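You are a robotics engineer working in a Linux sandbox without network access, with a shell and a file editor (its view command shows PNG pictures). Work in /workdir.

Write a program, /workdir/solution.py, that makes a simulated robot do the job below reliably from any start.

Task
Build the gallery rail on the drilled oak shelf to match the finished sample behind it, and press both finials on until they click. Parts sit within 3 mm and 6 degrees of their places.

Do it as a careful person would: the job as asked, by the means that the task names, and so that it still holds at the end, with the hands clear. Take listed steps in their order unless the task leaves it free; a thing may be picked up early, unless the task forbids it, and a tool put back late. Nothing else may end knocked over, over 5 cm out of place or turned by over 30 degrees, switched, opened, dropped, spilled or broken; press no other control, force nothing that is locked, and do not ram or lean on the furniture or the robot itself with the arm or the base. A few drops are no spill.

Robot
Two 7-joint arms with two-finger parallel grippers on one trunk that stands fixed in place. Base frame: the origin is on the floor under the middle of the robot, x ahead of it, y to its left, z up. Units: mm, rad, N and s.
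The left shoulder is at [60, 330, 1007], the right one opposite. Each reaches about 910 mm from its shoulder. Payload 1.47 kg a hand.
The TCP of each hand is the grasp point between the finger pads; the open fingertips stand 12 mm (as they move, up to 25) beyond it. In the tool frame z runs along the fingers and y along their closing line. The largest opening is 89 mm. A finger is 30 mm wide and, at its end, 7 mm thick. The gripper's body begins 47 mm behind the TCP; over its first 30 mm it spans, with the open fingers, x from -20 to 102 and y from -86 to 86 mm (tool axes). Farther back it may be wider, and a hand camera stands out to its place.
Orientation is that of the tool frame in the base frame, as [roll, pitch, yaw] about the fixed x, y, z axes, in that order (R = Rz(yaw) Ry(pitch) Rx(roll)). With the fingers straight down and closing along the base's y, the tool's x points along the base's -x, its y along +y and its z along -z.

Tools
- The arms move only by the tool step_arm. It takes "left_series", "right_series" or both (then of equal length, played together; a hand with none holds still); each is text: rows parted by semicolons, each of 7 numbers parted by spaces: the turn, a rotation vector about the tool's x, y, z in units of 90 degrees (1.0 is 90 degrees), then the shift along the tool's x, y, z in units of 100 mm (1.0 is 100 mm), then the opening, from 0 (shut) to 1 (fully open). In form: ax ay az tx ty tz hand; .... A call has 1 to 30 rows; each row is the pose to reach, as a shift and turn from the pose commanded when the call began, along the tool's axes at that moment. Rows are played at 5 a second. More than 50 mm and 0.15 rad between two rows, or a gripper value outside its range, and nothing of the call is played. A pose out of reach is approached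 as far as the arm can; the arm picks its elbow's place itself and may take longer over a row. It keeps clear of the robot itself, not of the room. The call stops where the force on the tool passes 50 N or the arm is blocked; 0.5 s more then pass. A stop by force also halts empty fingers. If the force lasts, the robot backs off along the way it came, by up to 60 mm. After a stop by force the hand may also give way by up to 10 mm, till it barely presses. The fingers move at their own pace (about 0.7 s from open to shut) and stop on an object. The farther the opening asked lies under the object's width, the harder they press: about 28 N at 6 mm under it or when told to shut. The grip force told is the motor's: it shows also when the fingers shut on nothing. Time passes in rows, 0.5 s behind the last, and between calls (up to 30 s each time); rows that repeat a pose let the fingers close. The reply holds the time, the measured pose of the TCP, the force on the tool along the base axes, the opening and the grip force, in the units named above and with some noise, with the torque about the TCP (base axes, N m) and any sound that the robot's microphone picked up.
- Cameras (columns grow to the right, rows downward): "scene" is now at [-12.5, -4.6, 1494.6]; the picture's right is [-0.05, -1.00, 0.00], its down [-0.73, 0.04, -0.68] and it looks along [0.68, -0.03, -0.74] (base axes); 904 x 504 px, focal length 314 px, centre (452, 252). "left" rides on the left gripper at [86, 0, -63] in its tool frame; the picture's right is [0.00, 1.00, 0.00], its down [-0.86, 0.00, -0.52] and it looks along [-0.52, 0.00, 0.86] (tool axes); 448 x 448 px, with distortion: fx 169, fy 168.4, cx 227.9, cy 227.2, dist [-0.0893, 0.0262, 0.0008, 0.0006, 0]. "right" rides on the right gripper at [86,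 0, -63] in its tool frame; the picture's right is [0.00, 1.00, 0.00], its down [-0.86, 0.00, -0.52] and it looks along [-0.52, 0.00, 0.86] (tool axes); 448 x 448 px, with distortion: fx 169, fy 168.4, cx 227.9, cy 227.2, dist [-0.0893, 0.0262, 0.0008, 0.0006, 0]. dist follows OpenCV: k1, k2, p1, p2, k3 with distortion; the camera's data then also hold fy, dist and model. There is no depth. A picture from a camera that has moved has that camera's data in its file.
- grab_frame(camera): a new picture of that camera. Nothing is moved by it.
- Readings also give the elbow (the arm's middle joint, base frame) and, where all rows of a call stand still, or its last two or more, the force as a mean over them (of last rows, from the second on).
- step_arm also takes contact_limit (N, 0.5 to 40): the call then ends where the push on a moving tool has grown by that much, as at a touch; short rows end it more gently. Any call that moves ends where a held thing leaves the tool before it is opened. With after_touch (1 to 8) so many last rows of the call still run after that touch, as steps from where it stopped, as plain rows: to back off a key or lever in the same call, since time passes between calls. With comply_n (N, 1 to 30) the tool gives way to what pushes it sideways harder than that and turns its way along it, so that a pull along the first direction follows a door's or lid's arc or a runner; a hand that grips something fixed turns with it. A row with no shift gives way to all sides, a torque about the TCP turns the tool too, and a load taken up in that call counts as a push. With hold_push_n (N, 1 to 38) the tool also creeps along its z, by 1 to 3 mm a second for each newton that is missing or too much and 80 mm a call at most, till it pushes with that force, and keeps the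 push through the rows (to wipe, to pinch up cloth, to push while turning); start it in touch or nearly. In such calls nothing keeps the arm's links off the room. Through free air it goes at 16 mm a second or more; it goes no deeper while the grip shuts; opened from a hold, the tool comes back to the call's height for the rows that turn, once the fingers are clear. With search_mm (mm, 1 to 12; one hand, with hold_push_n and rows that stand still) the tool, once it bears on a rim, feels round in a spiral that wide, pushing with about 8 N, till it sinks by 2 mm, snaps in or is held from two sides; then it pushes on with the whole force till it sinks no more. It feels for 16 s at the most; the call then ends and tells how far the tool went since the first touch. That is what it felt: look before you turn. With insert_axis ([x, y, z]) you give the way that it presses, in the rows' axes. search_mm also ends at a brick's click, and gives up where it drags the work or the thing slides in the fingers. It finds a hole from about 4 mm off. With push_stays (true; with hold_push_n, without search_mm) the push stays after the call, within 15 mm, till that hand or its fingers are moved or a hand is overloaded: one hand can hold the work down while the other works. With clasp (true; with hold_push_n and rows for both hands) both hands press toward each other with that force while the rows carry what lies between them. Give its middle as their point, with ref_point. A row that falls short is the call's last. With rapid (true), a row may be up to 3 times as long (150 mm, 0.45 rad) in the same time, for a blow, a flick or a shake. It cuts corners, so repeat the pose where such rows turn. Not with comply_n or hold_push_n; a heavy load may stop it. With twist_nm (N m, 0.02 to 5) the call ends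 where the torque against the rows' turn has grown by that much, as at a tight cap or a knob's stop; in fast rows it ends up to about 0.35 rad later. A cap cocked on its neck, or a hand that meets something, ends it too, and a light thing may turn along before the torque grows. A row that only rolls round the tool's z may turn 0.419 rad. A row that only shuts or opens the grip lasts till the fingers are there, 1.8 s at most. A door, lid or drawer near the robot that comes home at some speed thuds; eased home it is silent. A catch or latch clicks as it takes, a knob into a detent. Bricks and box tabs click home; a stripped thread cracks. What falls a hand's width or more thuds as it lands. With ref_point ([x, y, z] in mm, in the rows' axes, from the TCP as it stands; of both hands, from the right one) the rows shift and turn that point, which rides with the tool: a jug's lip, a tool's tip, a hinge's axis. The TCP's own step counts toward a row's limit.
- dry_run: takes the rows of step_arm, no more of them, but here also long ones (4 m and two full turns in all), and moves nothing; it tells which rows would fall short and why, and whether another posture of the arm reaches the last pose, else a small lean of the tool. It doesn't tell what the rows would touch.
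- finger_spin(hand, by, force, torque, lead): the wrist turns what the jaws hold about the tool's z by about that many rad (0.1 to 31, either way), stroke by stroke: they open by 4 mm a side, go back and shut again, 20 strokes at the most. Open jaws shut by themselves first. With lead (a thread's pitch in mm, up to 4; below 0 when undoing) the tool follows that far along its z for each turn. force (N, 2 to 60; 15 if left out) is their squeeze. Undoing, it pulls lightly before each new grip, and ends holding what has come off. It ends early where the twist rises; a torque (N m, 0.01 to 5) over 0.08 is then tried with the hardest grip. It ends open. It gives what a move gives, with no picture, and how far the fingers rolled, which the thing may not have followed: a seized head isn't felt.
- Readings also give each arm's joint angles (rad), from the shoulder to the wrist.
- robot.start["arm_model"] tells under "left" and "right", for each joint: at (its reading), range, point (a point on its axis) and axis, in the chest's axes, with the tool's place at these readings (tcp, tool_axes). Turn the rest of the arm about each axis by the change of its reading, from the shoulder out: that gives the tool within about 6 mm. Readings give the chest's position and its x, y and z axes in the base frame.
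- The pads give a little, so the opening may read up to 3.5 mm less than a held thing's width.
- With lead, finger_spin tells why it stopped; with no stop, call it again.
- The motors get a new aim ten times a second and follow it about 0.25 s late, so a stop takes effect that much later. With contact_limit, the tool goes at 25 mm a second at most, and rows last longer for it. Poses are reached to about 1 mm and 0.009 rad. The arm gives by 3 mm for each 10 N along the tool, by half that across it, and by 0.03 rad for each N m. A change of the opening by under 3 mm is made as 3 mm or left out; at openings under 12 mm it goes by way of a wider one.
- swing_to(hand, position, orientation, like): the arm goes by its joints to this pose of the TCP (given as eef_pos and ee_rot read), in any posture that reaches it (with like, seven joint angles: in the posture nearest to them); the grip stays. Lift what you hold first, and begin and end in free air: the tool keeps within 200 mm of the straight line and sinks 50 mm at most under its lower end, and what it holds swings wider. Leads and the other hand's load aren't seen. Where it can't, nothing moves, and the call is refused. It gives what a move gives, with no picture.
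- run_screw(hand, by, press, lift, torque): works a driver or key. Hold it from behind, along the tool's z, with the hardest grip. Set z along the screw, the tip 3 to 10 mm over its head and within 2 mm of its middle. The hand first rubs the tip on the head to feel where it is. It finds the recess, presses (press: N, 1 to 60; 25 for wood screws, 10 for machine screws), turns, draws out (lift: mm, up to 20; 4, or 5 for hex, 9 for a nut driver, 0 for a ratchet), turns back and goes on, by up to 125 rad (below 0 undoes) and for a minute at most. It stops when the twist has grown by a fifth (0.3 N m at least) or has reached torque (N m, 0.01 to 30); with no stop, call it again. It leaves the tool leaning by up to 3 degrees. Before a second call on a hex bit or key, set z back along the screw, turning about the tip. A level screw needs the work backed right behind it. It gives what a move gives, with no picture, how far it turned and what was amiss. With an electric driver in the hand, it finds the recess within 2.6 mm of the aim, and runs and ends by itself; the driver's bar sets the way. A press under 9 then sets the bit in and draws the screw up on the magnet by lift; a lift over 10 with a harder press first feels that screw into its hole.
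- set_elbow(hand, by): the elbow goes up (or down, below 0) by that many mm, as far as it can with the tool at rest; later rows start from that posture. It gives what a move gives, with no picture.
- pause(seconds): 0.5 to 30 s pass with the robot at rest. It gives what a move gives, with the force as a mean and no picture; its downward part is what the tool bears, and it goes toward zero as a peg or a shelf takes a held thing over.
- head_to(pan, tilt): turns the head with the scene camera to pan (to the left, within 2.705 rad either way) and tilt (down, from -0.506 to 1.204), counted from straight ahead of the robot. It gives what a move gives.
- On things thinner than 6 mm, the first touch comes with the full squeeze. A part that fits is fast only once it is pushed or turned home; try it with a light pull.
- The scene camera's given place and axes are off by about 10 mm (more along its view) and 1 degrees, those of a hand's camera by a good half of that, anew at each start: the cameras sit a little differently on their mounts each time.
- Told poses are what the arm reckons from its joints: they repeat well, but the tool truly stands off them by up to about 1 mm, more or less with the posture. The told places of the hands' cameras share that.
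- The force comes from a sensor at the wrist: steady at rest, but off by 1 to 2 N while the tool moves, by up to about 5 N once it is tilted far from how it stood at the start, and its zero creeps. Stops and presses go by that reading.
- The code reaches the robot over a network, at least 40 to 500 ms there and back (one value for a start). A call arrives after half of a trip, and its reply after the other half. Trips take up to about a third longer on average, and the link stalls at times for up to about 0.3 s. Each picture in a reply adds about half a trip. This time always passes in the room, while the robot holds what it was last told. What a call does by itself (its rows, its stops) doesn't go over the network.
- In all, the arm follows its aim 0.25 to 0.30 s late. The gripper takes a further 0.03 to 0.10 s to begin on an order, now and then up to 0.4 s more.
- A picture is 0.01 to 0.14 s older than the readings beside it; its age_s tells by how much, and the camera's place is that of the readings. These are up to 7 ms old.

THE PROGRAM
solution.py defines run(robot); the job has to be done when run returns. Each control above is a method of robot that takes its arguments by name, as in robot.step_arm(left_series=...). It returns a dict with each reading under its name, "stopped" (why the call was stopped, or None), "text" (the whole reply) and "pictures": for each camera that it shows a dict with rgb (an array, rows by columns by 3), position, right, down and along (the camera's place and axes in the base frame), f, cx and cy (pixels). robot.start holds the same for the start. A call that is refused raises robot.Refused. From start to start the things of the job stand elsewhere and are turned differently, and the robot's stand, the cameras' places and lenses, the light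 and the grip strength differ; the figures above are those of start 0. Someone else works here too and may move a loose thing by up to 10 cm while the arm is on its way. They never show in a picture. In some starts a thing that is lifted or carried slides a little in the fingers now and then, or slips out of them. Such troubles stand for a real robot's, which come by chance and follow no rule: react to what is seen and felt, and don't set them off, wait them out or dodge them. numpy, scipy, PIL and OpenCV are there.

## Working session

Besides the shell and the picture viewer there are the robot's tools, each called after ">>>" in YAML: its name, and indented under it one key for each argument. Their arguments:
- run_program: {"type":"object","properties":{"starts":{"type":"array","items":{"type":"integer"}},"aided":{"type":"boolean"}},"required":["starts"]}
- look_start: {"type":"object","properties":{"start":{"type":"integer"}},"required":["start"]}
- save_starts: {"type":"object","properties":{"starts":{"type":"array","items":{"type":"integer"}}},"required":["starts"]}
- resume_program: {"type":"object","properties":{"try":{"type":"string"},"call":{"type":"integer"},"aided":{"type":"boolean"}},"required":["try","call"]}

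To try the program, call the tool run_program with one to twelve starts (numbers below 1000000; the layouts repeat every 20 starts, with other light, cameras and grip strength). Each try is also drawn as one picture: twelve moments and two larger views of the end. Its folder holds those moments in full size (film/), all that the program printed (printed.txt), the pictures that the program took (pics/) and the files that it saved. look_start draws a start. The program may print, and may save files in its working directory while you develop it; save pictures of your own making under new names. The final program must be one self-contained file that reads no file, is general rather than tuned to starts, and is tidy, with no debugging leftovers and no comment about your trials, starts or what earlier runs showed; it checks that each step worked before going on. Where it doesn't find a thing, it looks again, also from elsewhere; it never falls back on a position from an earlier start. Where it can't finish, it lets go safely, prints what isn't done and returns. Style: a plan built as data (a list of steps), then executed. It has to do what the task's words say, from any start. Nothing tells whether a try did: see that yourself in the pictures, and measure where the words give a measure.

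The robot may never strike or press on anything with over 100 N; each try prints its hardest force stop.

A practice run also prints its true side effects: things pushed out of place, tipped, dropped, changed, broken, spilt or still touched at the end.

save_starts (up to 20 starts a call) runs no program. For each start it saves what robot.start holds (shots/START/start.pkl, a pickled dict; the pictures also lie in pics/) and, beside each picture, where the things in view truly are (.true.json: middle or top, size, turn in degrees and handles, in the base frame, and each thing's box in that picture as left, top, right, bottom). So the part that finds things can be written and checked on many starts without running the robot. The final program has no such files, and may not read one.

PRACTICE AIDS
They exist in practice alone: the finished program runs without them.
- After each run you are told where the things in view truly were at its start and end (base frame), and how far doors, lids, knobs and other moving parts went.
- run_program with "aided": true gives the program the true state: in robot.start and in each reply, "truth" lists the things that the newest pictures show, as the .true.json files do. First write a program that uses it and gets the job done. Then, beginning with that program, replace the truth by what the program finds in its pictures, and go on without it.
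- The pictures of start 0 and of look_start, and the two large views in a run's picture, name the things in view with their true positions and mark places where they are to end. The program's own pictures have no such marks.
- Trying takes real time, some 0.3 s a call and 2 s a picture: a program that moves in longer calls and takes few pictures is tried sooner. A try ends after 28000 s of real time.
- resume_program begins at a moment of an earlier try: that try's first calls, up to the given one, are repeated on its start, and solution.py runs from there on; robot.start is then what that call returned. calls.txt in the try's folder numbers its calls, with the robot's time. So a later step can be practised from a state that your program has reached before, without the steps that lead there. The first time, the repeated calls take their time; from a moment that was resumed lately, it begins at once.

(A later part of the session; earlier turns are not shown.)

```bash
cd /workdir; cut -c1-230 runs/022_start7/log.txt | sed -n 1,260p
```

```text
[c8 v2 t16] shelf [709.75 -49.51 761.46   0.1    0.29  -5.83] 0.99
[c16 v6 t34] calibrated left [717.61 -48.38 761.6   -0.03  -0.05  -5.82] 0.98 [ 89.56  -3.96 -61.63 -24.22 -24.02  87.66]
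[c22 v8 t44] shelf [725.06 -44.84 767.45   0.34   0.39  -5.94] 0.98
[c30 v12 t62] calibrated right [717.84 -47.38 761.5    0.08  -0.05  -5.63] 0.96 [ 77.15  -0.92 -60.55 -24.54 -23.82  87.35]
[c30 v12 t62] rack [700.14 335.01 758.27   0.     0.    -0.02] 0.99
[c30 v12 t62] peg light [ 88.28  90.07  91.92 107.09  46.68  82.57  81.14  90.53  64.67  42.2 ]
[c38 v15 t84]    fit 0.97 [ -0.     0.     1.   740.35]
[c38 v15 t84] lead long rail 0.98 [543.5    0.27 740.6   88.64   0.  ] -> 1.00 [542.84   0.77 747.74] [-0.  0.  1.] 
[c38 v15 t84] FOUND long rail [542.84   0.77 747.74] None
[c46 v18 t101]    fit 0.95 [  0.     0.     1.   739.83]
[c46 v18 t101] lead short rail 0.98 [ 688.32 -296.7   740.6     0.3     0.  ] -> 1.00 [ 688.36 -297.57  747.62] [0. 0. 1.] 
[c46 v18 t101] FOUND short rail [ 688.36 -297.57  747.62] None
[c52 v21 t114]    fit 0.93 [  0.    0.    1.  739.6]
[c52 v21 t114] lead short rail 0.93 [ 701.83 -363.11  740.6   170.62    0.  ] -> 1.00 [ 701.   -361.    747.68] [0. 0. 1.] 
[c52 v21 t114] FOUND short rail [ 701.   -361.    747.68] None
[c58 v24 t125]    fit 0.97 [  0.    -0.     1.   741.73]
[c58 v24 t125] lead finial 0.70 [ 574.89 -289.96  742.8   -66.89  -16.62] -> 1.00 [ 575.67 -291.82  753.48] [ 0. -0.  1.] 
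[c58 v24 t125] FOUND finial [ 575.67 -291.82  753.48] None
[c64 v27 t138]    fit 0.93 [ -1.    -0.     0.   749.67]
[c64 v27 t138] lead finial 0.57 [ 575.47 -236.9   740.6   158.47    0.  ] -> 1.00 [ 576.08 -237.05  749.9 ] [-1. -0.  0.] 
[c64 v27 t138] FOUND finial [ 576.08 -237.05  749.9 ] None
[c64 v27 t138] ===== stand a spindle 1.44 right [676.12 263.02 781.27] [59.98 41.    0.  ] grip [ -8.21 -14.23  51.9 ] 29.00 -> [ 759.01 -233.55  784.73] [44.18 41.05 -0.03]
[c66 v28 t148] refresh rack [-0.15 -0.81  0.02  0.    0.    0.1 ] 0.98
[c72 v28 t158] gripped 13.00 [0.7 0.4 0.2] [-0.98  0.25  0.08  0.1   0.31 -0.02]
[c75 v29 t166] in hand [-0.01  0.39  0.15  0.    0.41  0.01] 0.70 at [ 806.51 -232.75  785.54]
[c75 v29 t166] in hand [-0.73  0.32  1.   -0.    0.72  0.  ] 0.75 at [ 806.51 -232.75  785.54]
[c77 v30 t169] refresh shelf [-0.06 -1.19 -0.03 -0.01  0.    0.16] 0.98
[c81 v30 t176]    sink -10.20 [-0.8 -0.2  3.2] [-0.01, 0.06, 0.01]
[c81 v30 t176] flat at 9.33
[c88 v30 t188]    sink -13.60 [-1.1 -0.5  3.1] [0.02, 0.04, 0.02]
[c91 v30 t192]    sink -13.50 [1.3 0.3 2.9] [0.02, -0.04, 0.01]
[c94 v30 t196]    sink -13.50 [-0.8 -0.1  3.4] [0.0, 0.03, 0.01]
[c94 v30 t196] put [0. 0.] from [-0.17  0.17 13.68  0.14  0.07 -0.11] to [-0.29  0.06  0.18  0.23  0.22 -0.02] 13.00 True
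[c98 v31 t201] after 0.16
[c98 v31 t201]    there? spindle [ 759.48 -234.62  761.73] [1.39]
[c98 v31 t201] ===== stand a spindle 1.13 left [724.08 262.23 781.6 ] [50.08 34.    0.01] grip [ -9.   -10.73  53.76] 29.00 -> [ 699.77 -228.67  784.68] [-45.67  34.05  -0.04]
[c102 v32 t213] refresh rack [ 0.29  0.32  0.01  0.   -0.   -0.13] 0.99
[c107 v32 t222] gripped 13.00 [ 0.  -0.1 -0.4] [-0.27 -0.08 -0.82  0.06  0.03  0.04]
[c110 v33 t230] in hand [ 0.1  -0.1   0.23 -0.05 -0.62 -0.03] 0.94 at [ 651.68 -265.23  786.62]
[c110 v33 t230] in hand [ 0.24 -0.24  0.36 -0.02 -1.23 -0.02] 0.90 at [ 651.68 -265.23  786.62]
[c112 v34 t232] refresh shelf [ 0.06  1.6   0.   -0.    0.   -0.14] 1.00
[c116 v34 t240]    sink -10.90 [-0.4  0.4  2.7] [-0.06, -0.02, -0.01]
[c116 v34 t240] flat at 9.58
[c121 v34 t250]    sink -13.90 [-0.4  0.5  2.7] [-0.05, -0.02, -0.01]
[c121 v34 t250] put [0. 0.] from [-0.38 -0.18 14.07  0.04 -0.25  0.14] to [ 0.21  0.13 -0.08  0.07  0.05  0.14] 13.00 True
[c125 v35 t254] after 0.00
[c125 v35 t254]    there? spindle [ 699.4  -227.05  761.68] [0.94]
[c125 v35 t254] ===== stand a post 0.48 left [676.33 406.53 788.62] [-50.05  27.     0.01] grip [-7.33  8.73 46.36] 36.00 -> [ 637.72 -220.75  791.63] [-45.8   27.05  -0.04]
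[c127 v36 t261] refresh rack [-0.45  0.39  0.01 -0.    0.    0.02] 1.00
[c132 v36 t270] gripped 19.40 [ 0.2 -0.1 -0.9] [ 0.79  0.48  0.28 -0.02 -0.01  0.09]
[c136 v37 t280] in hand [-0.    0.6  -0.01  0.28 -0.48  0.14] 0.95 at [ 600.38 -209.12  804.15]
[c136 v37 t280] in hand [ 0.78  0.55 -0.71  0.31 -0.95  0.16] 0.95 at [ 600.38 -209.12  804.15]
[c138 v38 t282] refresh shelf [ 0.18 -0.58 -0.01  0.   -0.    0.01] 1.00
[c142 v38 t290]    sink -10.10 [-0.6  0.7  2.9] [-0.01, 0.0, 0.0]
[c142 v38 t290] flat at 9.79
[c147 v38 t298]    sink -5.10 [-0.9  1.   2.8] [-0.01, 0.03, 0.0]
[c150 v38 t303]    sink -14.10 [-0.9  0.9  2.8] [-0.01, -0.01, 0.01]
[c153 v38 t307]    sink -13.90 [-0.2  0.5  3.4] [-0.01, -0.04, 0.01]
[c153 v38 t307] put [0. 0.] from [-0.11  0.03 14.4   0.04 -0.03 -0.15] to [-0.68  0.96  0.4  -0.12  0.17 -0.05] 19.40 True
[c157 v39 t312] after 0.13
[c157 v39 t312]    there? post [ 637.91 -221.36  761.62] [1.06]
[c157 v39 t312] ===== stand a spindle 0.25 left [675.8  298.92 781.62] [49.97 20.    0.01] grip [-5.5  -6.56 56.53] 29.00 -> [ 645.18 -149.7   784.58] [-35.8   20.05  -0.04]
[c159 v40 t320] refresh rack [ 0.38 -0.    0.01 -0.   -0.    0.04] 0.99
[c164 v40 t329] gripped 13.00 [-0.2 -0.1 -0.5] [-0.4  -0.16 -0.19  0.05  0.11  0.1 ]
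[c167 v41 t336] in hand [-0.02 -0.09 -0.03  0.08  0.14  0.03] 0.99 at [ 608.95 -114.17  784.81]
[c167 v41 t336] in hand [-0.26 -0.08  0.16  0.06  0.31  0.02] 0.99 at [ 608.95 -114.17  784.81]
[c169 v42 t338] refresh shelf [-0.02  0.    0.03  0.    0.   -0.07] 0.99
[c173 v42 t346]    sink -10.10 [-0.6  0.8  3. ] [0.02, 0.03, 0.0]
[c176 v42 t350]    sink -9.80 [-0.6  0.6  3.1] [0.01, 0.0, 0.0]
[c176 v42 t350] flat at 10.48
[c181 v42 t359]    sink -14.20 [-0.8  0.8  3.1] [0.0, 0.05, -0.01]
[c184 v42 t363]    sink -14.30 [-0.7  0.4  3.1] [0.01, 0.0, 0.0]
[c184 v42 t363] put [0. 0.] from [-0.09  0.3  13.74  0.05  0.26 -0.08] to [-0.4  -0.59 -0.35  0.13  0.18 -0.08] 12.20 True
[c188 v43 t368] after 0.25
[c188 v43 t368]    there? spindle [ 645.04 -149.63  761.6 ] [1.15]
[c188 v43 t368] ===== stand a spindle 0.13 left [676.2  334.9  781.63] [50.01 12.    0.01] grip [-3.34 -3.99 57.5 ] 29.00 -> [652.4  -77.99 784.56] [-35.87  12.05  -0.03]
[c190 v44 t375] refresh rack [-0.33  0.04  0.    0.    0.   -0.12] 0.99
[c195 v44 t383] gripped 13.00 [ 0.2  0.2 -0.7] [ 0.11  0.14  0.05  0.22 -0.03 -0.07]
[c198 v45 t390] in hand [-0.03  0.05  0.07 -0.12 -0.28 -0.03] 0.98 at [616.75 -53.65 785.47]
[c198 v45 t390] in hand [-0.09  0.01  0.19 -0.15 -0.38 -0.03] 0.96 at [616.75 -53.65 785.47]
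[c200 v46 t392] refresh shelf [-0.1   0.73  0.07  0.01 -0.    0.07] 0.99
[c204 v46 t402]    sink -10.10 [-0.8  0.5  2.9] [0.0, 0.04, 0.0]
[c204 v46 t402] flat at 9.94
[c209 v46 t410]    sink -14.30 [-0.8  0.7  2.8] [-0.03, 0.03, -0.01]
[c212 v46 t414]    sink -14.30 [-0.3  0.3  3.3] [-0.01, 0.07, -0.01]
[c212 v46 t414] put [0. 0.] from [-0.22  0.   13.89 -0.15  0.14 -0.05] to [ 0.14 -0.75 -0.31 -0.17  0.02 -0.07] 13.00 True
[c216 v47 t420] after 0.35
[c216 v47 t420]    there? spindle [652.34 -77.35 761.62] [1.2]
[c216 v47 t420] ===== stand a spindle 0.00 left [675.94 370.98 781.63] [-0.11 12.    0.01] grip [-5.21  0.   57.5 ] 29.00 -> [659.61  -5.71 784.6 ] [-25.81  12.05  -0.02]
[c218 v48 t426] refresh rack [ 0.37 -0.2   0.03 -0.    0.    0.  ] 0.99
[c223 v48 t435] gripped 13.00 [ 0.3 -0.2 -0.7] [0.16 0.19 0.71 0.08 0.03 0.  ]
[c226 v49 t441] in hand [-0.3  -1.92 -0.22  0.19 -0.31  0.03] 0.28 at [625.67  29.12 790.92]
[c226 v49 t441] in hand [ 0.82 -2.41  0.99  0.2   3.04  0.03] 0.56 at [625.67  29.12 790.92]
[c228 v50 t444] refresh shelf [ 0.1  -0.56 -0.03 -0.    0.   -0.02] 0.99
[c232 v50 t450]    sink -0.30 [-0.3 -0.2 -5. ] [0.03, 0.06, -0.01]
[c234 v50 t453]    sink -5.80 [ 0.8 -0.1 -5.1] [0.03, -0.02, -0.02]
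[c237 v50 t457]    sink -6.00 [-2.4  0.5 -4.6] [0.04, 0.07, -0.05]
[c240 v50 t461]    sink -6.10 [-1.2  0.8 -4.7] [0.08, 0.05, -0.05]
[c243 v50 t465]    sink -6.20 [-0.9  0.3 -4.7] [0.04, 0.08, -0.03]
[c244 v50 t466] flat at 18.24
[c251 v50 t476]    sink -5.50 [-1.2  0.2  3. ] [0.03, 0.06, -0.01]
[c254 v50 t479]    sink -5.60 [ 1.5 -0.4  3.2] [0.02, -0.01, -0.02]
[c257 v50 t483]    sink -6.40 [ 1.  -0.2  2.6] [0.03, -0.02, -0.01]
[c260 v50 t487]    sink -6.80 [-0.9  0.   2.9] [0.05, 0.07, -0.01]
[c260 v50 t487] put [0. 0.] from [ 0.12  0.37 14.1   0.23 -0.36  0.17] to [ 0.39  0.37  7.29  0.16 -0.24  0.1 ] 6.80 True
[c264 v50 t493]    sink -1.60 [-0.1  0.4  3.3] [0.05, 0.03, 0.0]
[c264 v50 t493] put [0. 0.] from [ 0.12  0.37 14.1   0.23 -0.36  0.17] to [ 1.82  0.63  6.39  0.17 -0.24  0.1 ] 6.80 True
[c268 v50 t498]    sink -1.20 [-0.3  0.3  2.6] [0.0, 0.05, -0.01]
[c268 v50 t498] put [0. 0.] from [ 0.12  0.37 14.1   0.23 -0.36  0.17] to [ 0.76  1.23  6.49  0.17 -0.24  0.1 ] 6.80 True
[c272 v50 t504]    sink -0.10 [-0.5 -0.2  3.7] [0.02, -0.01, -0.01]
[c272 v50 t504] put [0. 0.] from [ 0.12  0.37 14.1   0.23 -0.36  0.17] to [ 0.65  0.87  6.52  0.4  -0.47  0.14] 6.80 True
[c276 v50 t509]    sink -1.00 [-0.2 -0.4  3.6] [0.05, 0.01, 0.0]
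[c276 v50 t509] put [0. 0.] from [ 0.12  0.37 14.1   0.23 -0.36  0.17] to [ 1.85 -0.2   6.41  0.46 -0.36  0.15] 6.80 True
[c285 v50 t522]    sink -8.10 [-0.4 -0.2  3.3] [0.01, 0.1, -0.01]
[c285 v50 t522] put [2. 0.] from [ 1.47  0.81 14.59  0.05 -0.36  0.19] to [ 1.42  0.91  5.99  0.05 -0.36  0.19] 6.80 True
[c289 v50 t527]    sink -0.90 [-0.2  0.4  3.3] [0.02, 0.1, -0.01]
[c289 v50 t527] put [2. 0.] from [ 1.47  0.81 14.59  0.05 -0.36  0.19] to [ 2.81  1.47  5.99  0.05 -0.36  0.19] 6.80 True
[c293 v50 t533]    sink -1.20 [-0.8  0.5  2.8] [0.0, 0.07, 0.0]
[c296 v50 t537]    sink -1.10 [-0.3  0.4  3. ] [-0.01, 0.08, -0.01]
[c296 v50 t537] put [2. 0.] from [ 1.47  0.81 14.59  0.05 -0.36  0.19] to [ 0.67  1.77  5.99  0.05 -0.36  0.19] 6.80 True
[c300 v50 t542]    sink -1.00 [-0.6  0.3  2.8] [0.01, 0.08, -0.01]
[c300 v50 t542] put [2. 0.] from [ 1.47  0.81 14.59  0.05 -0.36  0.19] to [ 0.48  1.01  5.99  0.05 -0.36  0.19] 6.80 True
[c304 v50 t549]    sink -1.10 [-0.8 -0.2  3.3] [0.0, 0.06, -0.01]
[c304 v50 t549] put [2. 0.] from [ 1.47  0.81 14.59  0.05 -0.36  0.19] to [ 1.76 -0.26  6.19  0.05 -0.36  0.19] 6.80 True
[c315 v50 t565]    sink -6.90 [-0.1  0.1  2.8] [0.02, 0.08, 0.0]
[c315 v50 t565] put [-1.    1.73] from [-1.69  1.44 12.78 -0.06 -0.24  0.18] to [-0.5   1.42  5.99  0.05 -0.36  0.19] 6.80 True
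[c319 v50 t570]    sink -1.10 [-0.3  0.2  2.9] [0.02, 0.05, 0.01]
[c319 v50 t570] put [-1.    1.73] from [-1.69  1.44 12.78 -0.06 -0.24  0.18] to [-0.01  1.33  6.19  0.05 -0.36  0.19] 6.80 True
[c323 v50 t576]    sink -0.90 [-0.2 -0.5  2.9] [-0.04, 0.04, 0.01]
[c323 v50 t576] put [-1.    1.73] from [-1.69  1.44 12.78 -0.06 -0.24  0.18] to [-1.39  1.44  5.99 -0.18 -0.47  0.16] 6.80 True
[c327 v50 t581]    sink 0.00 [-0.9  1.1  3.6] [0.0, 0.0, -0.01]
[c330 v50 t585]    sink -0.10 [-0.7  0.9  3.5] [0.01, 0.01, -0.01]
[c330 v50 t585] put [-1.    1.73] from [-1.69  1.44 12.78 -0.06 -0.24  0.18] to [-1.62  1.26  6.    0.05 -0.47  0.19] 6.80 True
[c334 v50 t591]    sink -1.00 [-0.4  0.5  2.9] [-0.01, 0.05, -0.01]
[c334 v50 t591] put [-1.    1.73] from [-1.69  1.44 12.78 -0.06 -0.24  0.18] to [-0.6   0.49  6.09  0.05 -0.36  0.19] 6.80 True
[c342 v50 t601]    sink 0.00 [-0.9  0.1 -0.6] [0.01, 0.05, 0.0]
[c345 v50 t605]    sink 0.10 [-1.   0.2 -0.5] [-0.02, 0.06, -0.01]
[c348 v50 t609]    sink 0.20 [-0.9  0.2 -0.5] [0.0, 0.05, 0.0]
[c351 v50 t612]    sink -0.10 [-1.   0.3 -0.4] [0.02, 0.05, 0.0]
[c352 v50 t613] put [-1.   -1.73] from [-0.13 -1.71 15.6  -0.06 -0.47  0.18] to [-3.85 -2.51 15.4  -0.06 -0.47  0.18] 6.80 True
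[c355 v51 t617] in hand [ 1.02  2.41  0.79 -0.28  1.74 -0.01] 0.90 at [627.44  28.16 786.24]
[c355 v51 t617] in hand [-0.1   2.39  0.26 -0.3   3.85 -0.02] 0.94 at [627.44  28.16 786.24]
[c357 v52 t620] refresh shelf [-4.03 -0.09 -0.02 -0.    0.    1.12] 0.99
[c361 v52 t627]    sink -5.40 [-0.4  0.1  3.2] [-0.03, 0.08, 0.0]
[c361 v52 t627] flat at 15.18
[c370 v52 t640]    sink -13.00 [ 2.7 -0.2  1.6] [-0.01, -0.03, 0.0]
[c373 v52 t644]    sink -13.00 [-0.2 -0.5  2.8] [-0.04, 0.02, 0.01]
[c373 v52 t644] put [0. 0.] from [-0.25 -0.19 14.48  0.18 -0.09  0.01] to [ 0.96 -0.19  1.39 -0.04 -0.21 -0.02] 6.80 True
[c377 v53 t651] after 0.34
[c377 v53 t651]    there? spindle [654.9   -7.51 761.54] [1.31]
[c377 v53 t651] ===== stand a spindle 0.13 left [724.17 298.69 781.66] [49.89 12.    0.01] grip [-3.34 -3.99 57.5 ] 29.00 -> [660.79  64.27 784.51] [-24.71  12.04  -0.03]
[c379 v54 t656] refresh rack [-0.29  0.21  0.01 -0.    0.    0.08] 0.99
[c385 v54 t666] gripped 13.00 [ 0.   0.3 -0.7] [-0.34 -0.06 -0.21 -0.34 -0.08  0.06]
[c388 v55 t671] in hand [-0.    0.39 -0.09 -0.05  0.37 -0.01] 0.96 at [613.17  64.12 785.55]
[c388 v55 t671] in hand [-0.23  0.45  0.11 -0.    0.59  0.  ] 0.97 at [613.17  64.12 785.55]
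[c390 v56 t674] refresh shelf [-0.19  0.29  0.01  0.    0.   -0.07] 0.99
[c394 v56 t682]    sink -9.20 [-0.7  0.6  3.5] [0.04, 0.08, 0.01]
[c394 v56 t682] flat at 10.04
[c400 v56 t692]    sink -13.80 [-1.2  1.   3.1] [0.02, 0.06, 0.01]
[c403 v56 t696]    sink -13.90 [-0.4 -0.6  3.2] [-0.05, 0.06, 0.0]
[c403 v56 t696] put [0. 0.] from [ 0.11  0.   13.59  0.06 -0.08  0.03] to [-0.17 -0.05  0.01  0.2  -0.27 -0.03] 13.00 True
[c407 v57 t701] after 0.34
[c407 v57 t701]    there? spindle [660.76  64.61 761.53] [1.19]
[c407 v57 t701] ===== stand a spindle 0.22 left [723.95 334.94 781.67] [49.97 20.    0.01] grip [-5.5  -6.56 56.53] 29.00 -> [788.31 126.21 784.59] [-14.78  20.04  -0.02]
[c409 v58 t706] refresh rack [ 0.1   0.22  0.01 -0.    0.   -0.03] 0.99
[c414 v58 t714] gripped 13.00 [-0.2 -0.1 -0.4] [-0.06  0.15 -0.54  0.05  0.11 -0.24]
[c417 v59 t720] in hand [-0.27  0.24 -0.24  0.07 -0.22  0.03] 0.98 at [787.93 174.1  785.48]
[c417 v59 t720] in hand [-0.29  0.23 -0.22  0.08 -0.32  0.03] 0.98 at [787.93 174.1  785.48]
[c419 v60 t722] refresh shelf [ 0.18 -0.24  0.    0.    0.    0.01] 1.00
[c423 v60 t730]    sink -9.70 [-0.6  0.1  2.3] [0.01, 0.0, 0.02]
[c423 v60 t730] flat at 10.09
[c430 v60 t740]    sink -7.00 [-0.1  0.1 -0.1] [0.0, -0.01, 0.02]
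[c432 v60 t745]    sink -13.50 [-1.1  0.3  2.7] [0.02, 0.02, 0.02]
[c435 v60 t748]    sink -13.50 [-1.1  0.5  3. ] [0.02, 0.0, 0.02]
[c438 v60 t752]    sink -13.60 [-0.2 -0.1  3.3] [0.0, -0.03, 0.02]
[c438 v60 t752] put [0. 0.] from [-0.37  0.25 13.68 -0.07 -0.3   0.16] to [-0.77 -0.98 -0.1   0.05 -0.33  0.18] 12.20 True
[c442 v61 t757] after 0.11
[c442 v61 t757]    there? spindle [788.47 125.97 761.59] [1.25]
[c442 v61 t757] ===== stand a spindle 0.12 left [724.09 371.14 781.68] [59.94 12.    0.  ] grip [-2.6  -4.51 57.5 ] 29.00 -> [728.66 130.97 784.55] [-14.76  12.04  -0.02]
[c444 v62 t762] refresh rack [ 0.04 -0.3  -0.    0.    0.    0.03] 0.99
[c449 v62 t771] gripped 13.00 [-0.1 -0.1 -0.9] [-0.24  0.25 -0.08 -0.13 -0.08  0.15]
[c452 v63 t776] in hand [-0.01  0.33 -0.14  0.47  0.27  0.1 ] 0.97 at [729.31 179.04 785.09]
[c452 v63 t776] in hand [ 0.12  0.32 -0.27  0.47  0.29  0.1 ] 0.97 at [729.31 179.04 785.09]
[c454 v64 t779] refresh shelf [-0.33  0.44  0.    0.    0.    0.03] 1.00
[c458 v64 t785]    sink 0.50 [ 1.1  0.9 -2.5] [0.22, -0.02, 0.02]
[c461 v64 t789]    sink 1.20 [ 0.5 -0.6 -1.5] [0.1, -0.02, 0.01]
[c464 v64 t793]    sink 1.20 [ 1.1 -1.7 -3.2] [0.03, -0.01, 0.01]
[c467 v64 t797]    sink 1.50 [ 0.1 -1.3 -3.1] [0.1, 0.06, 0.01]
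[c468 v64 t798] flat at 24.67
[c474 v64 t807]    sink -8.50 [-0.5  0.4  2.9] [0.03, 0.1, 0.02]
[c474 v64 t807] put [0. 0.] from [ 0.08  0.14 14.    0.02 -0.2  -0.14] to [ 0.3   0.59  5.7   0.02 -0.2  -0.14] 6.80 True
[c478 v64 t813]    sink -1.00 [ 1.3 -0.1  3. ] [0.01, -0.03, 0.02]
[c481 v64 t817]    sink -1.00 [-0.2  0.   3.3] [0.02, 0.07, 0.02]
[c481 v64 t817] put [0. 0.] from [ 0.08  0.14 14.    0.02 -0.2  -0.14] to [ 0.93  2.49  5.7   0.02 -0.2  -0.14] 6.80 True
[c485 v64 t822]    sink -1.20 [-0.9  0.3  2.7] [0.01, 0.07, 0.01]
[c488 v64 t826]    sink -1.50 [-0.5  0.5  3.2] [0.01, 0.06, 0.01]
[c488 v64 t826] put [0. 0.] from [ 0.08  0.14 14.    0.02 -0.2  -0.14] to [-0.14  1.23  5.5   0.02 -0.2  -0.14] 6.80 True
[c492 v64 t832]    sink -1.10 [-0.7 -0.1  2.9] [0.03, 0.05, 0.02]
[c492 v64 t832] put [0. 0.] from [ 0.08  0.14 14.    0.02 -0.2  -0.14] to [-0.15 -0.32  5.8   0.02 -0.2  -0.14] 6.80 True
[c496 v64 t837]    sink -0.80 [-0.5 -0.5  3.4] [0.07, 0.06, 0.02]
[c496 v64 t837] put [0. 0.] from [ 0.08  0.14 14.    0.02 -0.2  -0.14] to [ 0.95 -0.27  5.68 -0.15 -0.04 -0.02] 6.80 True
[c502 v64 t845]    sink -4.50 [-1.2  0.5  2.9] [0.05, 0.04, 0.01]
[c505 v64 t849]    sink -4.70 [-1.1  0.2  3.1] [0.09, 0.07, 0.03]
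[c508 v64 t853]    sink -5.00 [-1.2  0.5  3.2] [0.07, 0.05, 0.02]
[c511 v64 t857]    sink -5.30 [-1.3  0.4  3.1] [0.08, 0.06, 0.02]
[c512 v64 t858] put [2. 0.] from [ 0.82  1.53 13.48 -0.15 -0.04 -0.02] to [-1.47 -1.16  8.2   0.07 -0.1  -0.01] 6.80 True
[c519 v64 t868]    sink -6.00 [-1.1  0.5  3. ] [0.04, 0.04, 0.01]
[c522 v64 t871]    sink -6.30 [-1.2  0.5  3.1] [0.06, 0.03, 0.01]
[c525 v64 t875]    sink -7.00 [-1.1  0.4  3.1] [0.03, 0.03, 0.01]
[c528 v64 t879]    sink -7.20 [-1.2  0.2  3. ] [0.04, 0.08, 0.01]
[c531 v64 t883]    sink -9.50 [-0.2 -0.2  1. ] [-0.01, -0.02, 0.01]
[c533 v64 t886]    sink -9.50 [-0.9  0.3  3.1] [0.03, 0.06, 0.01]
[c533 v64 t886] put [-1.    1.73] from [-1.91 -0.27 14.79 -0.05 -0.09 -0.02] to [-3.51 -4.44  5.08 -0.15 -0.04 -0.02] 6.80 True
[c537 v64 t891]    sink -1.00 [-0.7  0.6  2.3] [0.02, 0.06, 0.01]
[c540 v64 t895]    sink -1.30 [-0.7  0.2  2.6] [0.01, 0.06, 0.01]
[c540 v64 t895] put [-1.    1.73] from [-1.91 -0.27 14.79 -0.05 -0.09 -0.02] to [-3.91 -3.33  5.12  0.06 -0.35 -0.05] 6.80 True
[c544 v64 t901]    sink -1.20 [-0.3  0.2  2.9] [-0.07, 0.03, 0.0]
[c544 v64 t901] put [-1.    1.73] from [-1.91 -0.27 14.79 -0.05 -0.09 -0.02] to [-5.32 -5.04  4.89 -0.24 -0.18 -0.05] 6.80 True
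[c548 v64 t906]    sink -1.30 [-1.   0.7  3.1] [0.02, 0.09, 0.01]
[c551 v64 t910]    sink -1.70 [-0.9  0.6  3.4] [0.0, 0.07, 0.01]
[c551 v64 t910] put [-1.    1.73] from [-1.91 -0.27 14.79 -0.05 -0.09 -0.02] to [-5.82 -6.87  4.38 -0.18  0.04 -0.01] 6.80 True
[c555 v64 t915]    sink -0.70 [-1.1  0.5  2.7] [0.03, 0.07, 0.01]
[c558 v64 t919]    sink -0.80 [-1.   0.3  2.9] [0.02, 0.05, 0.01]
[c561 v64 t923]    sink -1.40 [-1.1  0.2  2.9] [0.02, 0.03, 0.01]
[c564 v64 t926]    sink -1.40 [-1.2  0.3  3.1] [0.05, 0.02, 0.02]
[c567 v64 t930]    sink -1.80 [-0.9 -0.1  3. ] [0.05, 0.04, 0.01]
[c567 v64 t930] put [-1.    1.73] from [-1.91 -0.27 14.79 -0.05 -0.09 -0.02] to [-6.28 -8.92  3.78 -0.18  0.04 -0.01] 6.80 True
[c571 v65 t935] after 0.00
[c571 v65 t935]    there? spindle [728.26 131.4  761.55] [0.98]
[c571 v65 t935] ===== stand a post 0.00 left [724.13 406.85 788.68] [ 9.97 12.    0.01] grip [-5.14 -0.91 48.54] 36.00 -> [666.45 136.54 791.5 ] [-14.74  12.04  -0.02]
[c573 v66 t939] refresh rack [ 0.27  0.25  0.01 -0.    0.    0.02] 0.99
[c579 v66 t950] gripped 19.10 [ 0.1 -0.4 -1.1] [-0.17 -0.12  0.2  -0.1  -0.08  0.02]
[c582 v67 t955] in hand [-0.31  0.08 -0.32  0.08 -0.52  0.02] 0.87 at [678.1  183.95 791.7 ]
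[c582 v67 t955] in hand [ 0.56  0.03 -1.02  0.05 -1.09  0.01] 0.87 at [678.1  183.95 791.7 ]
[c584 v68 t958] refresh shelf [-0.55 -0.18  0.    0.    0.    0.14] 1.00
[c588 v68 t966]    sink -8.90 [-1.2  0.3  3.7] [0.07, 0.06, 0.01]
[c591 v68 t969]    sink -8.90 [-1.   0.4  3.8] [0.06, 0.08, 0.01]
[c591 v68 t969] flat at 10.45
[c596 v68 t976]    sink -4.70 [-1.7  0.7  3.1] [0.06, 0.09, 0.01]
[c599 v68 t982]    sink -13.40 [-1.2  0.5  3.3] [0.06, 0.07, 0.0]
[c602 v68 t986]    sink -13.40 [1.1 0.  3. ] [0.04, -0.05, 0.01]
[c605 v68 t989]    sink -13.40 [-0.9  0.5  3.7] [0.06, 0.05, 0.01]
[c605 v68 t989] put [0. 0.] from [ 0.39 -0.16 13.7   0.04  0.11 -0.18] to [-0.79 -0.06  0.41  0.16  0.08 -0.16] 19.10 True
[c609 v69 t994] after 0.38
[c609 v69 t994]    there? post [665.46 136.22 761.5 ] [1.16]
[c609 v69 t994] ===== lay a short rail 0.06 right [ 701.   -361.    747.68] [-9.79 15.06  0.  ] grip [ 3.51 -0.   30.12] 36.00 -> [ 698.39 -227.56  814.7 ] [-4.59 15.04 -0.02]
[c613 v70 t1002] refresh short rail [-0.54 -0.5  -0.9  -0.   -0.02 -0.01] 0.97
[c620 v70 t1013] gripped 20.20 [-0.6  1.  -0.1] [-0.2   0.06 -0.44 -0.07  0.04 -0.11]
[c623 v71 t1017] in hand [ 0.08  0.17  0.2   0.07  0.19 -0.18] 0.94 at [ 709.22 -347.66  759.9 ]
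[c623 v71 t1017] in hand [ 0.08  0.18  0.22  0.08  0.18 -0.18] 0.94 at [ 709.22 -347.66  759.9 ]
[c625 v72 t1020] refresh shelf [ 0.07 -0.    0.    0.    0.    0.33] 0.99
[c631 v72 t1034]    sink -27.60 [-0.5 -0.3  2.9] [-0.2, -0.14, -0.06]
[c631 v72 t1034] put [0. 0.] from [-0.07 -0.01 27.73 -0.06  0.11  0.02] to [ 1.01  0.28 -0.09 -0.06 -0.12 -0.1 ] 20.20 True
[c635 v73 t1039] after 0.61
[c635 v73 t1039] ===== lay a short rail 2.87 right [ 688.36 -297.57  747.62] [0.43 0.02 0.  ] grip [-30.     0.    27.09] 36.00 -> [730.86 -49.5  768.64] [-4.26  0.04 -0.02]
[c637 v74 t1046] refresh short rail [-0.28 -0.14 -0.73  0.   -0.03 -0.03] 0.93
[c641 v74 t1052] touched at 11.88 [-0.8  1.1 -0.2]
[c641 v74 t1052] TROUBLE the fingers did not get hold of the short rail
```

```bash
cd /workdir; cat dev/mv.py dev/held.py dev/view.py dev/off.py dev/t_res.py; python dev/mv.py runs/022_start7 222 234 | cut -c1-220;  python dev/mv.py runs/022_start7 448 460 | cut -c1-220
```

```text
import sys,pickle,numpy as np
np.set_printoptions(precision=2,suppress=True,linewidth=200)
M=pickle.load(open(sys.argv[1]+'/moves.pkl','rb'))
a,b=int(sys.argv[2]),int(sys.argv[3]); full=len(sys.argv)>4
for c,name,kw,d in M:
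    if a<=c<=b:
        s='left' if ('left_series' in kw or kw.get('hand')=='left') else 'right'
        n=kw.get(s+'_series','').count(';')+1
        print(c,name,s,'rows',n,{k:v for k,v in kw.items() if 'series' not in k},'t',d['time'],'pos',d[s+'_eef_pos'],'F',d[s+'_ft_force'],'T',d[s+'_wrist_torque'],'op',d[s+'_opening'],'stop',d['stopped'])
        if full: print('    ',[l for l in d['text'].split('\n') if not l.startswith(('left_','right_','chest','head','time'))], d[s+'_joint angles'])
import pickle,sys,numpy as np
np.set_printoptions(precision=1,suppress=True,linewidth=200)
for n in map(int,sys.argv[2:]):
    r=pickle.load(open(sys.argv[1]+'/v%03d.pkl'%n,'rb'))
    T=r['truth']; T=T['things'] if isinstance(T,dict) else T
    s=list(r['pictures'])[0]; p=r['state'][s+'_eef_pos']
    t=min([t for t in T if 'shelf' not in t['name']],key=lambda t:np.linalg.norm(np.array(t['centre'])-p))
    print(n,s,p,r['state'][s+'_opening'],t['name'],t['centre'],{k:v for k,v in t.items() if k in('tilt','yaw')},np.array(t['centre'])-p)
import sys, pickle, numpy as np
from PIL import Image, ImageDraw
def load(f):
    if f.endswith('.png'): return Image.open(f).convert('RGB')
    d=pickle.load(open(f,'rb'))
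    p=d['pictures'] if 'pictures' in d else {'x':d}
    return Image.fromarray(list(p.values())[0]['rgb'])
def sheet(files, scale=2, cols=2, crop=None, rot=True, out='dev/v.png'):
    ims=[]
    for f in files:
        im=load(f)
        if crop: im=im.crop(crop)
        if rot: im=im.rotate(180)
        im=im.resize((int(im.width*scale),int(im.height*scale)),Image.BICUBIC)
        ImageDraw.Draw(im).text((4,4),f.split('/')[-1],fill=(255,255,0))
        ims.append(im)
    w=max(i.width for i in ims); h=max(i.height for i in ims)
    W=Image.new('RGB',(w*min(cols,len(ims)),h*((len(ims)+cols-1)//cols)))
    for i,im in enumerate(ims): W.paste(im,((i%cols)*w,(i//cols)*h))
    W.save(out)
if __name__=='__main__':
    import argparse
    a=argparse.ArgumentParser(); a.add_argument('f',nargs='+'); a.add_argument('-s',type=float,default=2); a.add_argument('-c',type=int,default=2); a.add_argument('--crop'); a.add_argument('--norot',action='store_true'); a.add_argument('-o',default='dev/v.png')
    a=a.parse_args()
    sheet(a.f,a.s,a.c,tuple(map(int,a.crop.split(','))) if a.crop else None,not a.norot,a.o)
import sys,glob,pickle,time
sys.path.insert(0,'/workdir/dev')
src=''.join(open(f).read() for f in sorted(glob.glob('/workdir/dev/src/*.py')))
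exec(compile(src+open('/workdir/dev/shim.py').read(),'core','exec'))
from PIL import Image, ImageDraw
np.set_printoptions(precision=2,suppress=True,linewidth=170)
class FakeRobot:
    def __init__(s,start): s.start=start
S0=pickle.load(open('/workdir/shots/0/start.pkl','rb'))
class Run:
    def __init__(s,d):
        s.d=d; s.arms={}; s.raw={}
        for f in sorted(glob.glob(d+'/v*.pkl')):
            r=pickle.load(open(f,'rb')); n=int(f[-7:-4]); s.raw[n]=r
            side=list(r['pictures'])[0]
            if side!='scene' and side not in s.arms:
                st=dict(r['state']); st['pictures']=r['pictures']; st['arm_model']=S0['arm_model']
                s.arms[side]=Arm(FakeRobot(st),side)
    def side(s,n): return list(s.raw[n]['pictures'])[0]
    def view(s,n):
        r=s.raw[n]; a=s.arms[s.side(n)]; a.read(r['state']); return View(a,r['pictures'][a.side])
    def truth(s,n=0):
        T=s.raw[n]['truth']; return T['things'] if isinstance(T,dict) else T
def draw(view,things,others=(),scale=2,crop=None,span=2):
    im=Image.fromarray(np.clip(view.rgb*1.4,0,255).astype(np.uint8))
    l,t=0,0
    if crop is not None:
        l,t=int(crop[0]),int(crop[1]); im=im.crop(tuple(int(c) for c in crop))
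    im=im.resize((im.width*scale,im.height*scale),Image.BICUBIC); D=ImageDraw.Draw(im)
    for th in things:
        m=find_edges(view,th,th.pose,[o for o in others if o is not th],span)
        if m is None: continue
        for p,n,o,c in zip(m.pixels,m.normals,m.offsets,m.clear):
            q=(p-[l,t]+0.5)*scale; D.ellipse([q[0]-.8,q[1]-.8,q[0]+.8,q[1]+.8],fill=(0,255,255) if c else (255,0,0))
            if c and scale>3:
                q=(p+n*o-[l,t]+0.5)*scale; D.point([q[0],q[1]],fill=(255,255,0))
    return im
def sheet(ims,cols,out='/workdir/dev/v.png'):
    w=max(i.width for i in ims); h=max(i.height for i in ims)
    W=Image.new('RGB',(w*min(cols,len(ims)),h*((len(ims)+cols-1)//cols)))
    for i,im in enumerate(ims): W.paste(im,((i%cols)*w,(i//cols)*h))
    W.save(out)
def calib(r,ns):
    t=r.truth()[0]; V=[r.view(n) for n in ns]
    sh=Thing(SHELF,frame((*t['centre'][:2],761),t['yaw']+90))
    sh.local,share=fit(sh,V,[],np.array([10,10,10,.2,.2,5]),spans=(14,8,4,2,2),mount_spread=np.array([8,8,15,1,1,1]))
    return sh
def around(v,p,w):
    c=v.pixels(np.array([p]))[0]; return (c[0]-w,c[1]-w,c[0]+w,c[1]+w)

def run(robot):
    robot = _Log(robot)
    builder = restore(CK, robot); done = builder.done
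    for t in builder.things:
        if t.carrier is None and t.kind in PARTS: t.local=builder.grounded(t.kind,t.local)
    try:
        for name, kind, goals in make_plan(builder)[len(done):]:
            note("=====", name, goals[0][:3, 3]); checkpoint(builder)
            done.append(builder.bring(kind, goals, done))
    except Trouble as trouble:
        checkpoint(builder); print("Not done:", trouble, [a.reply['stopped'] for a in builder.arms])
    else:
        for arm in builder.arms:
            arm.park(builder.floor)
    finally:
        robot.dump()
222 step_arm left rows 6 {'contact_limit': 6} t 432.9 pos [671.4, 370.8, 815.8] F [0.4, 0.2, -0.6] T [-0.03, 0.05, -0.01] op 28.8 stop None
223 step_arm left rows 4 {} t 435.0 pos [671.4, 370.6, 815.5] F [0.3, -0.2, -0.7] T [-0.01, 0.02, -0.01] op 13.0 stop None
224 step_arm left rows 2 {} t 436.2 pos [670.9, 370.6, 829.8] F [0.0, 0.2, -1.0] T [-0.03, -0.01, -0.01] op 13.0 stop None
225 step_arm left rows 20 {} t 441.1 pos [620.9, 31.3, 824.7] F [0.2, 0.2, 5.5] T [0.0, -0.03, -0.01] op 6.8 stop None
227 step_arm left rows 8 {} t 444.0 pos [653.5, -5.4, 856.1] F [0.2, 0.1, -0.7] T [-0.03, 0.02, -0.01] op 6.8 stop None
229 step_arm left rows 1 {} t 445.5 pos [662.5, -11.6, 844.1] F [0.5, 0.9, 7.1] T [0.05, -0.02, -0.01] op 6.8 stop None
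230 step_arm left rows 3 {} t 446.9 pos [662.5, -11.6, 844.1] F [0.5, 0.7, 7.1] T [0.02, 0.0, -0.01] op 6.8 stop None
231 step_arm left rows 14 {'contact_limit': 2} t 448.6 pos [663.4, -11.5, 843.9] F [0.6, 0.4, 0.2] T [0.01, 0.03, -0.01] op 6.8 stop stopped in row 5 (left hand): the force on the tool changed by as much as was asked; th
232 step_arm left rows 3 {} t 450.0 pos [663.5, -11.8, 843.8] F [0.2, 0.5, 2.1] T [0.03, 0.06, -0.01] op 6.8 stop None
233 step_arm left rows 16 {'contact_limit': 2} t 451.9 pos [663.7, -11.3, 838.4] F [0.5, 0.4, -0.5] T [0.0, -0.03, -0.02] op 6.8 stop stopped in row 6 (left hand): the force on the tool changed by as much as was asked; t
234 step_arm left rows 3 {} t 453.4 pos [663.3, -11.2, 838.3] F [1.3, 0.6, 2.0] T [0.03, -0.02, -0.02] op 6.8 stop None
448 step_arm left rows 6 {'contact_limit': 6} t 768.8 pos [721.6, 366.0, 816.2] F [0.0, -0.1, -0.9] T [0.03, 0.01, 0.01] op 28.8 stop None
449 step_arm left rows 4 {} t 770.9 pos [721.6, 366.0, 816.2] F [-0.1, -0.1, -0.9] T [0.03, 0.01, 0.01] op 13.0 stop None
450 step_arm left rows 2 {} t 772.2 pos [721.6, 366.1, 830.4] F [-0.1, -0.2, -1.2] T [0.04, 0.0, 0.0] op 13.0 stop None
451 step_arm left rows 16 {} t 776.4 pos [723.9, 180.2, 819.6] F [-0.1, 0.0, -1.2] T [-0.03, -0.01, 0.0] op 13.0 stop None
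453 step_arm left rows 8 {} t 779.4 pos [723.8, 132.5, 858.5] F [0.3, -0.1, -1.4] T [-0.02, 0.03, 0.0] op 13.0 stop None
455 step_arm left rows 1 {} t 780.8 pos [723.9, 125.7, 842.5] F [-0.8, 1.3, 4.4] T [0.11, 0.0, 0.02] op 7.2 stop None
456 step_arm left rows 3 {} t 782.2 pos [724.0, 126.5, 842.2] F [-0.8, 1.8, 4.6] T [0.16, 0.01, 0.02] op 7.2 stop None
457 step_arm left rows 15 {'contact_limit': 2} t 783.7 pos [723.4, 127.4, 842.7] F [0.6, 2.4, 0.4] T [0.19, -0.07, 0.02] op 7.2 stop stopped in row 4 (left hand): the force on the tool changed by as much as was asked; th
458 step_arm left rows 3 {} t 785.1 pos [723.4, 127.2, 842.7] F [0.3, 2.7, 2.1] T [0.22, -0.02, 0.02] op 7.2 stop None
459 step_arm left rows 1 {} t 786.1 pos [723.9, 127.2, 842.7] F [-0.3, 2.5, 1.1] T [0.22, 0.02, 0.02] op 7.2 stop None
460 step_arm left rows 18 {'contact_limit': 2} t 787.7 pos [723.7, 125.6, 843.4] F [-0.2, 0.5, 0.1] T [0.06, 0.0, 0.01] op 6.8 stop stopped in row 4 (left hand): the force on the tool changed by as much as was asked; the
```

```bash
cd /workdir; cut -c1-230 runs/022_start7/log.txt | sed -n 260,300p; echo; cut -c1-230 runs/022_start100/log.txt | sed -n 14,80p
```

```text
[c48 v21 t98] lead short rail 0.89 [ 717.04 -391.49  740.39  162.88    0.  ] -> 1.00 [ 716.1  -393.48  747.43] [ 0. -0.  1.] 
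[c48 v21 t98] FOUND short rail [ 716.1  -393.48  747.43] None
[c54 v24 t108]    fit 0.96 [ -0.    -0.     1.   741.89]
[c54 v24 t108] lead finial 0.60 [ 639.08 -310.93  740.39  -20.61    0.  ] -> 1.00 [ 640.37 -311.15  753.64] [-0. -0.  1.] 
[c54 v24 t108] FOUND finial [ 640.37 -311.15  753.64] None
[c60 v27 t119]    fit 0.98 [ -0.    -0.     1.   741.27]
[c60 v27 t119] lead finial 0.58 [ 597.86 -240.13  740.39  204.19    0.  ] -> 1.00 [ 597.22 -239.45  753.02] [-0. -0.  1.] 
[c60 v27 t119] FOUND finial [ 597.22 -239.45  753.02] None
[c60 v27 t119] ===== stand a spindle 1.40 right [675.55 264.29 781.28] [59.83 41.    0.01] grip [ -8.21 -14.23  51.9 ] 29.00 -> [ 804.96 -189.23  784.28] [49.9  41.14  0.08]
[c62 v28 t129] refresh rack [ 0.72 -0.91 -0.01 -0.   -0.    0.37] 0.99
[c68 v28 t138] gripped 12.80 [ 0.4  0.4 -0.2] [-0.3  -0.43  0.33 -0.05  0.08 -0.06]
[c71 v29 t145] in hand [ 0.02 -0.77  0.05 -0.01  0.08 -0.02] 0.43 at [ 805.28 -237.12  786.52]
[c71 v29 t145] in hand [-0.14 -0.65  0.23 -0.01  0.13 -0.02] 0.50 at [ 805.28 -237.12  786.52]
[c73 v30 t148] refresh shelf [-0.72 -2.07 -0.04 -0.02  0.    0.17] 0.92
[c77 v30 t154]    sink -10.10 [-0.9  0.   2.7] [0.02, -0.01, -0.03]
[c80 v30 t158]    sink -10.20 [-0.8  0.   3.1] [0.03, -0.01, -0.03]
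[c80 v30 t158] flat at 9.96
[c88 v30 t167]    sink -3.70 [-1.2 -0.7  3.4] [0.05, 0.01, 0.01]
[c91 v30 t170]    sink -3.60 [-0.3  0.   3.7] [0.06, 0.02, 0.02]
[c91 v30 t170] put [0. 0.] from [ 0.03  0.16 13.97  0.01  0.03  0.13] to [-0.78 -0.85 10.04  0.2  -0.09  0.13] 12.80 True
[c96 v30 t177]    sink -4.30 [-1.5 -0.6  2.2] [0.07, 0.02, 0.03]
[c99 v30 t180]    sink -4.30 [-1.3 -0.4  2.7] [0.06, 0.03, 0.03]
[c102 v30 t183]    sink -4.20 [-1.2 -0.4  3. ] [0.06, 0.04, 0.03]
[c105 v30 t186]    sink -4.30 [-1.7 -0.4  3. ] [0.02, 0.01, -0.01]
[c106 v30 t187] put [2. 0.] from [ 1.79  0.47 13.87  0.03  0.07  0.05] to [-1.02 -0.99 10.12  0.11 -0.14  0.1 ] 12.80 True
[c110 v30 t190]    STOP stopped in row 1 (right hand): the held thing left the tool; the commanded pose is now the
[c110 v30 t190] TROUBLE the spindle slipped out of the fingers
```

```bash
cd /workdir; ls runs/022_start7 | head -20; ls runs/022_start7/film; python dev/held.py runs/022_start7 48 49 50 51 62 63 64 65 66; python dev/view.py runs/022_start7/v049.pkl runs/022_start7/v050.pkl runs/022_start7/v064.pkl runs/022_start7/v065.pkl -s 2 -c 2
```

```text
calls.txt
ck0064.pkl
ck0098.pkl
ck0125.pkl
ck0157.pkl
ck0188.pkl
ck0216.pkl
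ck0377.pkl
ck0407.pkl
ck0442.pkl
ck0571.pkl
ck0609.pkl
ck0635.pkl
film
film.png
log.txt
moves.pkl
pics
printed.txt
solution.py
00_0s.png
01_40s.png
02_84s.png
03_133s.png
04_198s.png
05_278s.png
06_345s.png
07_474s.png
08_651s.png
09_803s.png
10_939s.png
11_1060s.png
48 left [620.9, 31.3, 824.7] 6.8 turned spindle [626.0, 32.0, 773.0] {'yaw': -129.0, 'tilt': 5} [  5.1   0.7 -51.7]
49 left [653.5, -5.4, 856.1] 6.8 turned spindle [656.0, -4.0, 804.0] {'yaw': -130.0, 'tilt': 4} [  2.5   1.4 -52.1]
50 left [621.7, 28.2, 829.3] 6.8 turned spindle [626.0, 26.0, 780.0] {'yaw': -131.0, 'tilt': 5} [  4.3  -2.2 -49.3]
51 left [656.7, -4.2, 867.9] 6.8 turned spindle [659.0, -5.0, 819.0] {'yaw': -131.0, 'tilt': 3} [  2.3  -0.8 -48.9]
62 left [723.9, 180.2, 819.6] 13.0 turned spindle [729.0, 179.0, 785.0] {'yaw': -165.0, 'tilt': 1} [  5.1  -1.2 -34.6]
63 left [723.8, 132.5, 858.5] 13.0 turned spindle [729.0, 131.0, 823.0] {'yaw': -165.0, 'tilt': 0} [  5.2  -1.5 -35.5]
64 left [712.4, 136.9, 880.5] 88.9 turned spindle [714.0, 132.0, 788.0] {'yaw': -137.0, 'tilt': 27} [  1.6  -4.9 -92.5]
65 left [718.9, 405.2, 860.0] 88.9 dark corner post [724.0, 407.0, 788.0] {'yaw': -90.0, 'tilt': 0} [  5.1   1.8 -72. ]
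66 left [672.9, 185.4, 810.0] 19.1 dark corner post [678.0, 184.0, 791.0] {'yaw': -115.0, 'tilt': 0} [  5.1  -1.4 -19. ]
```

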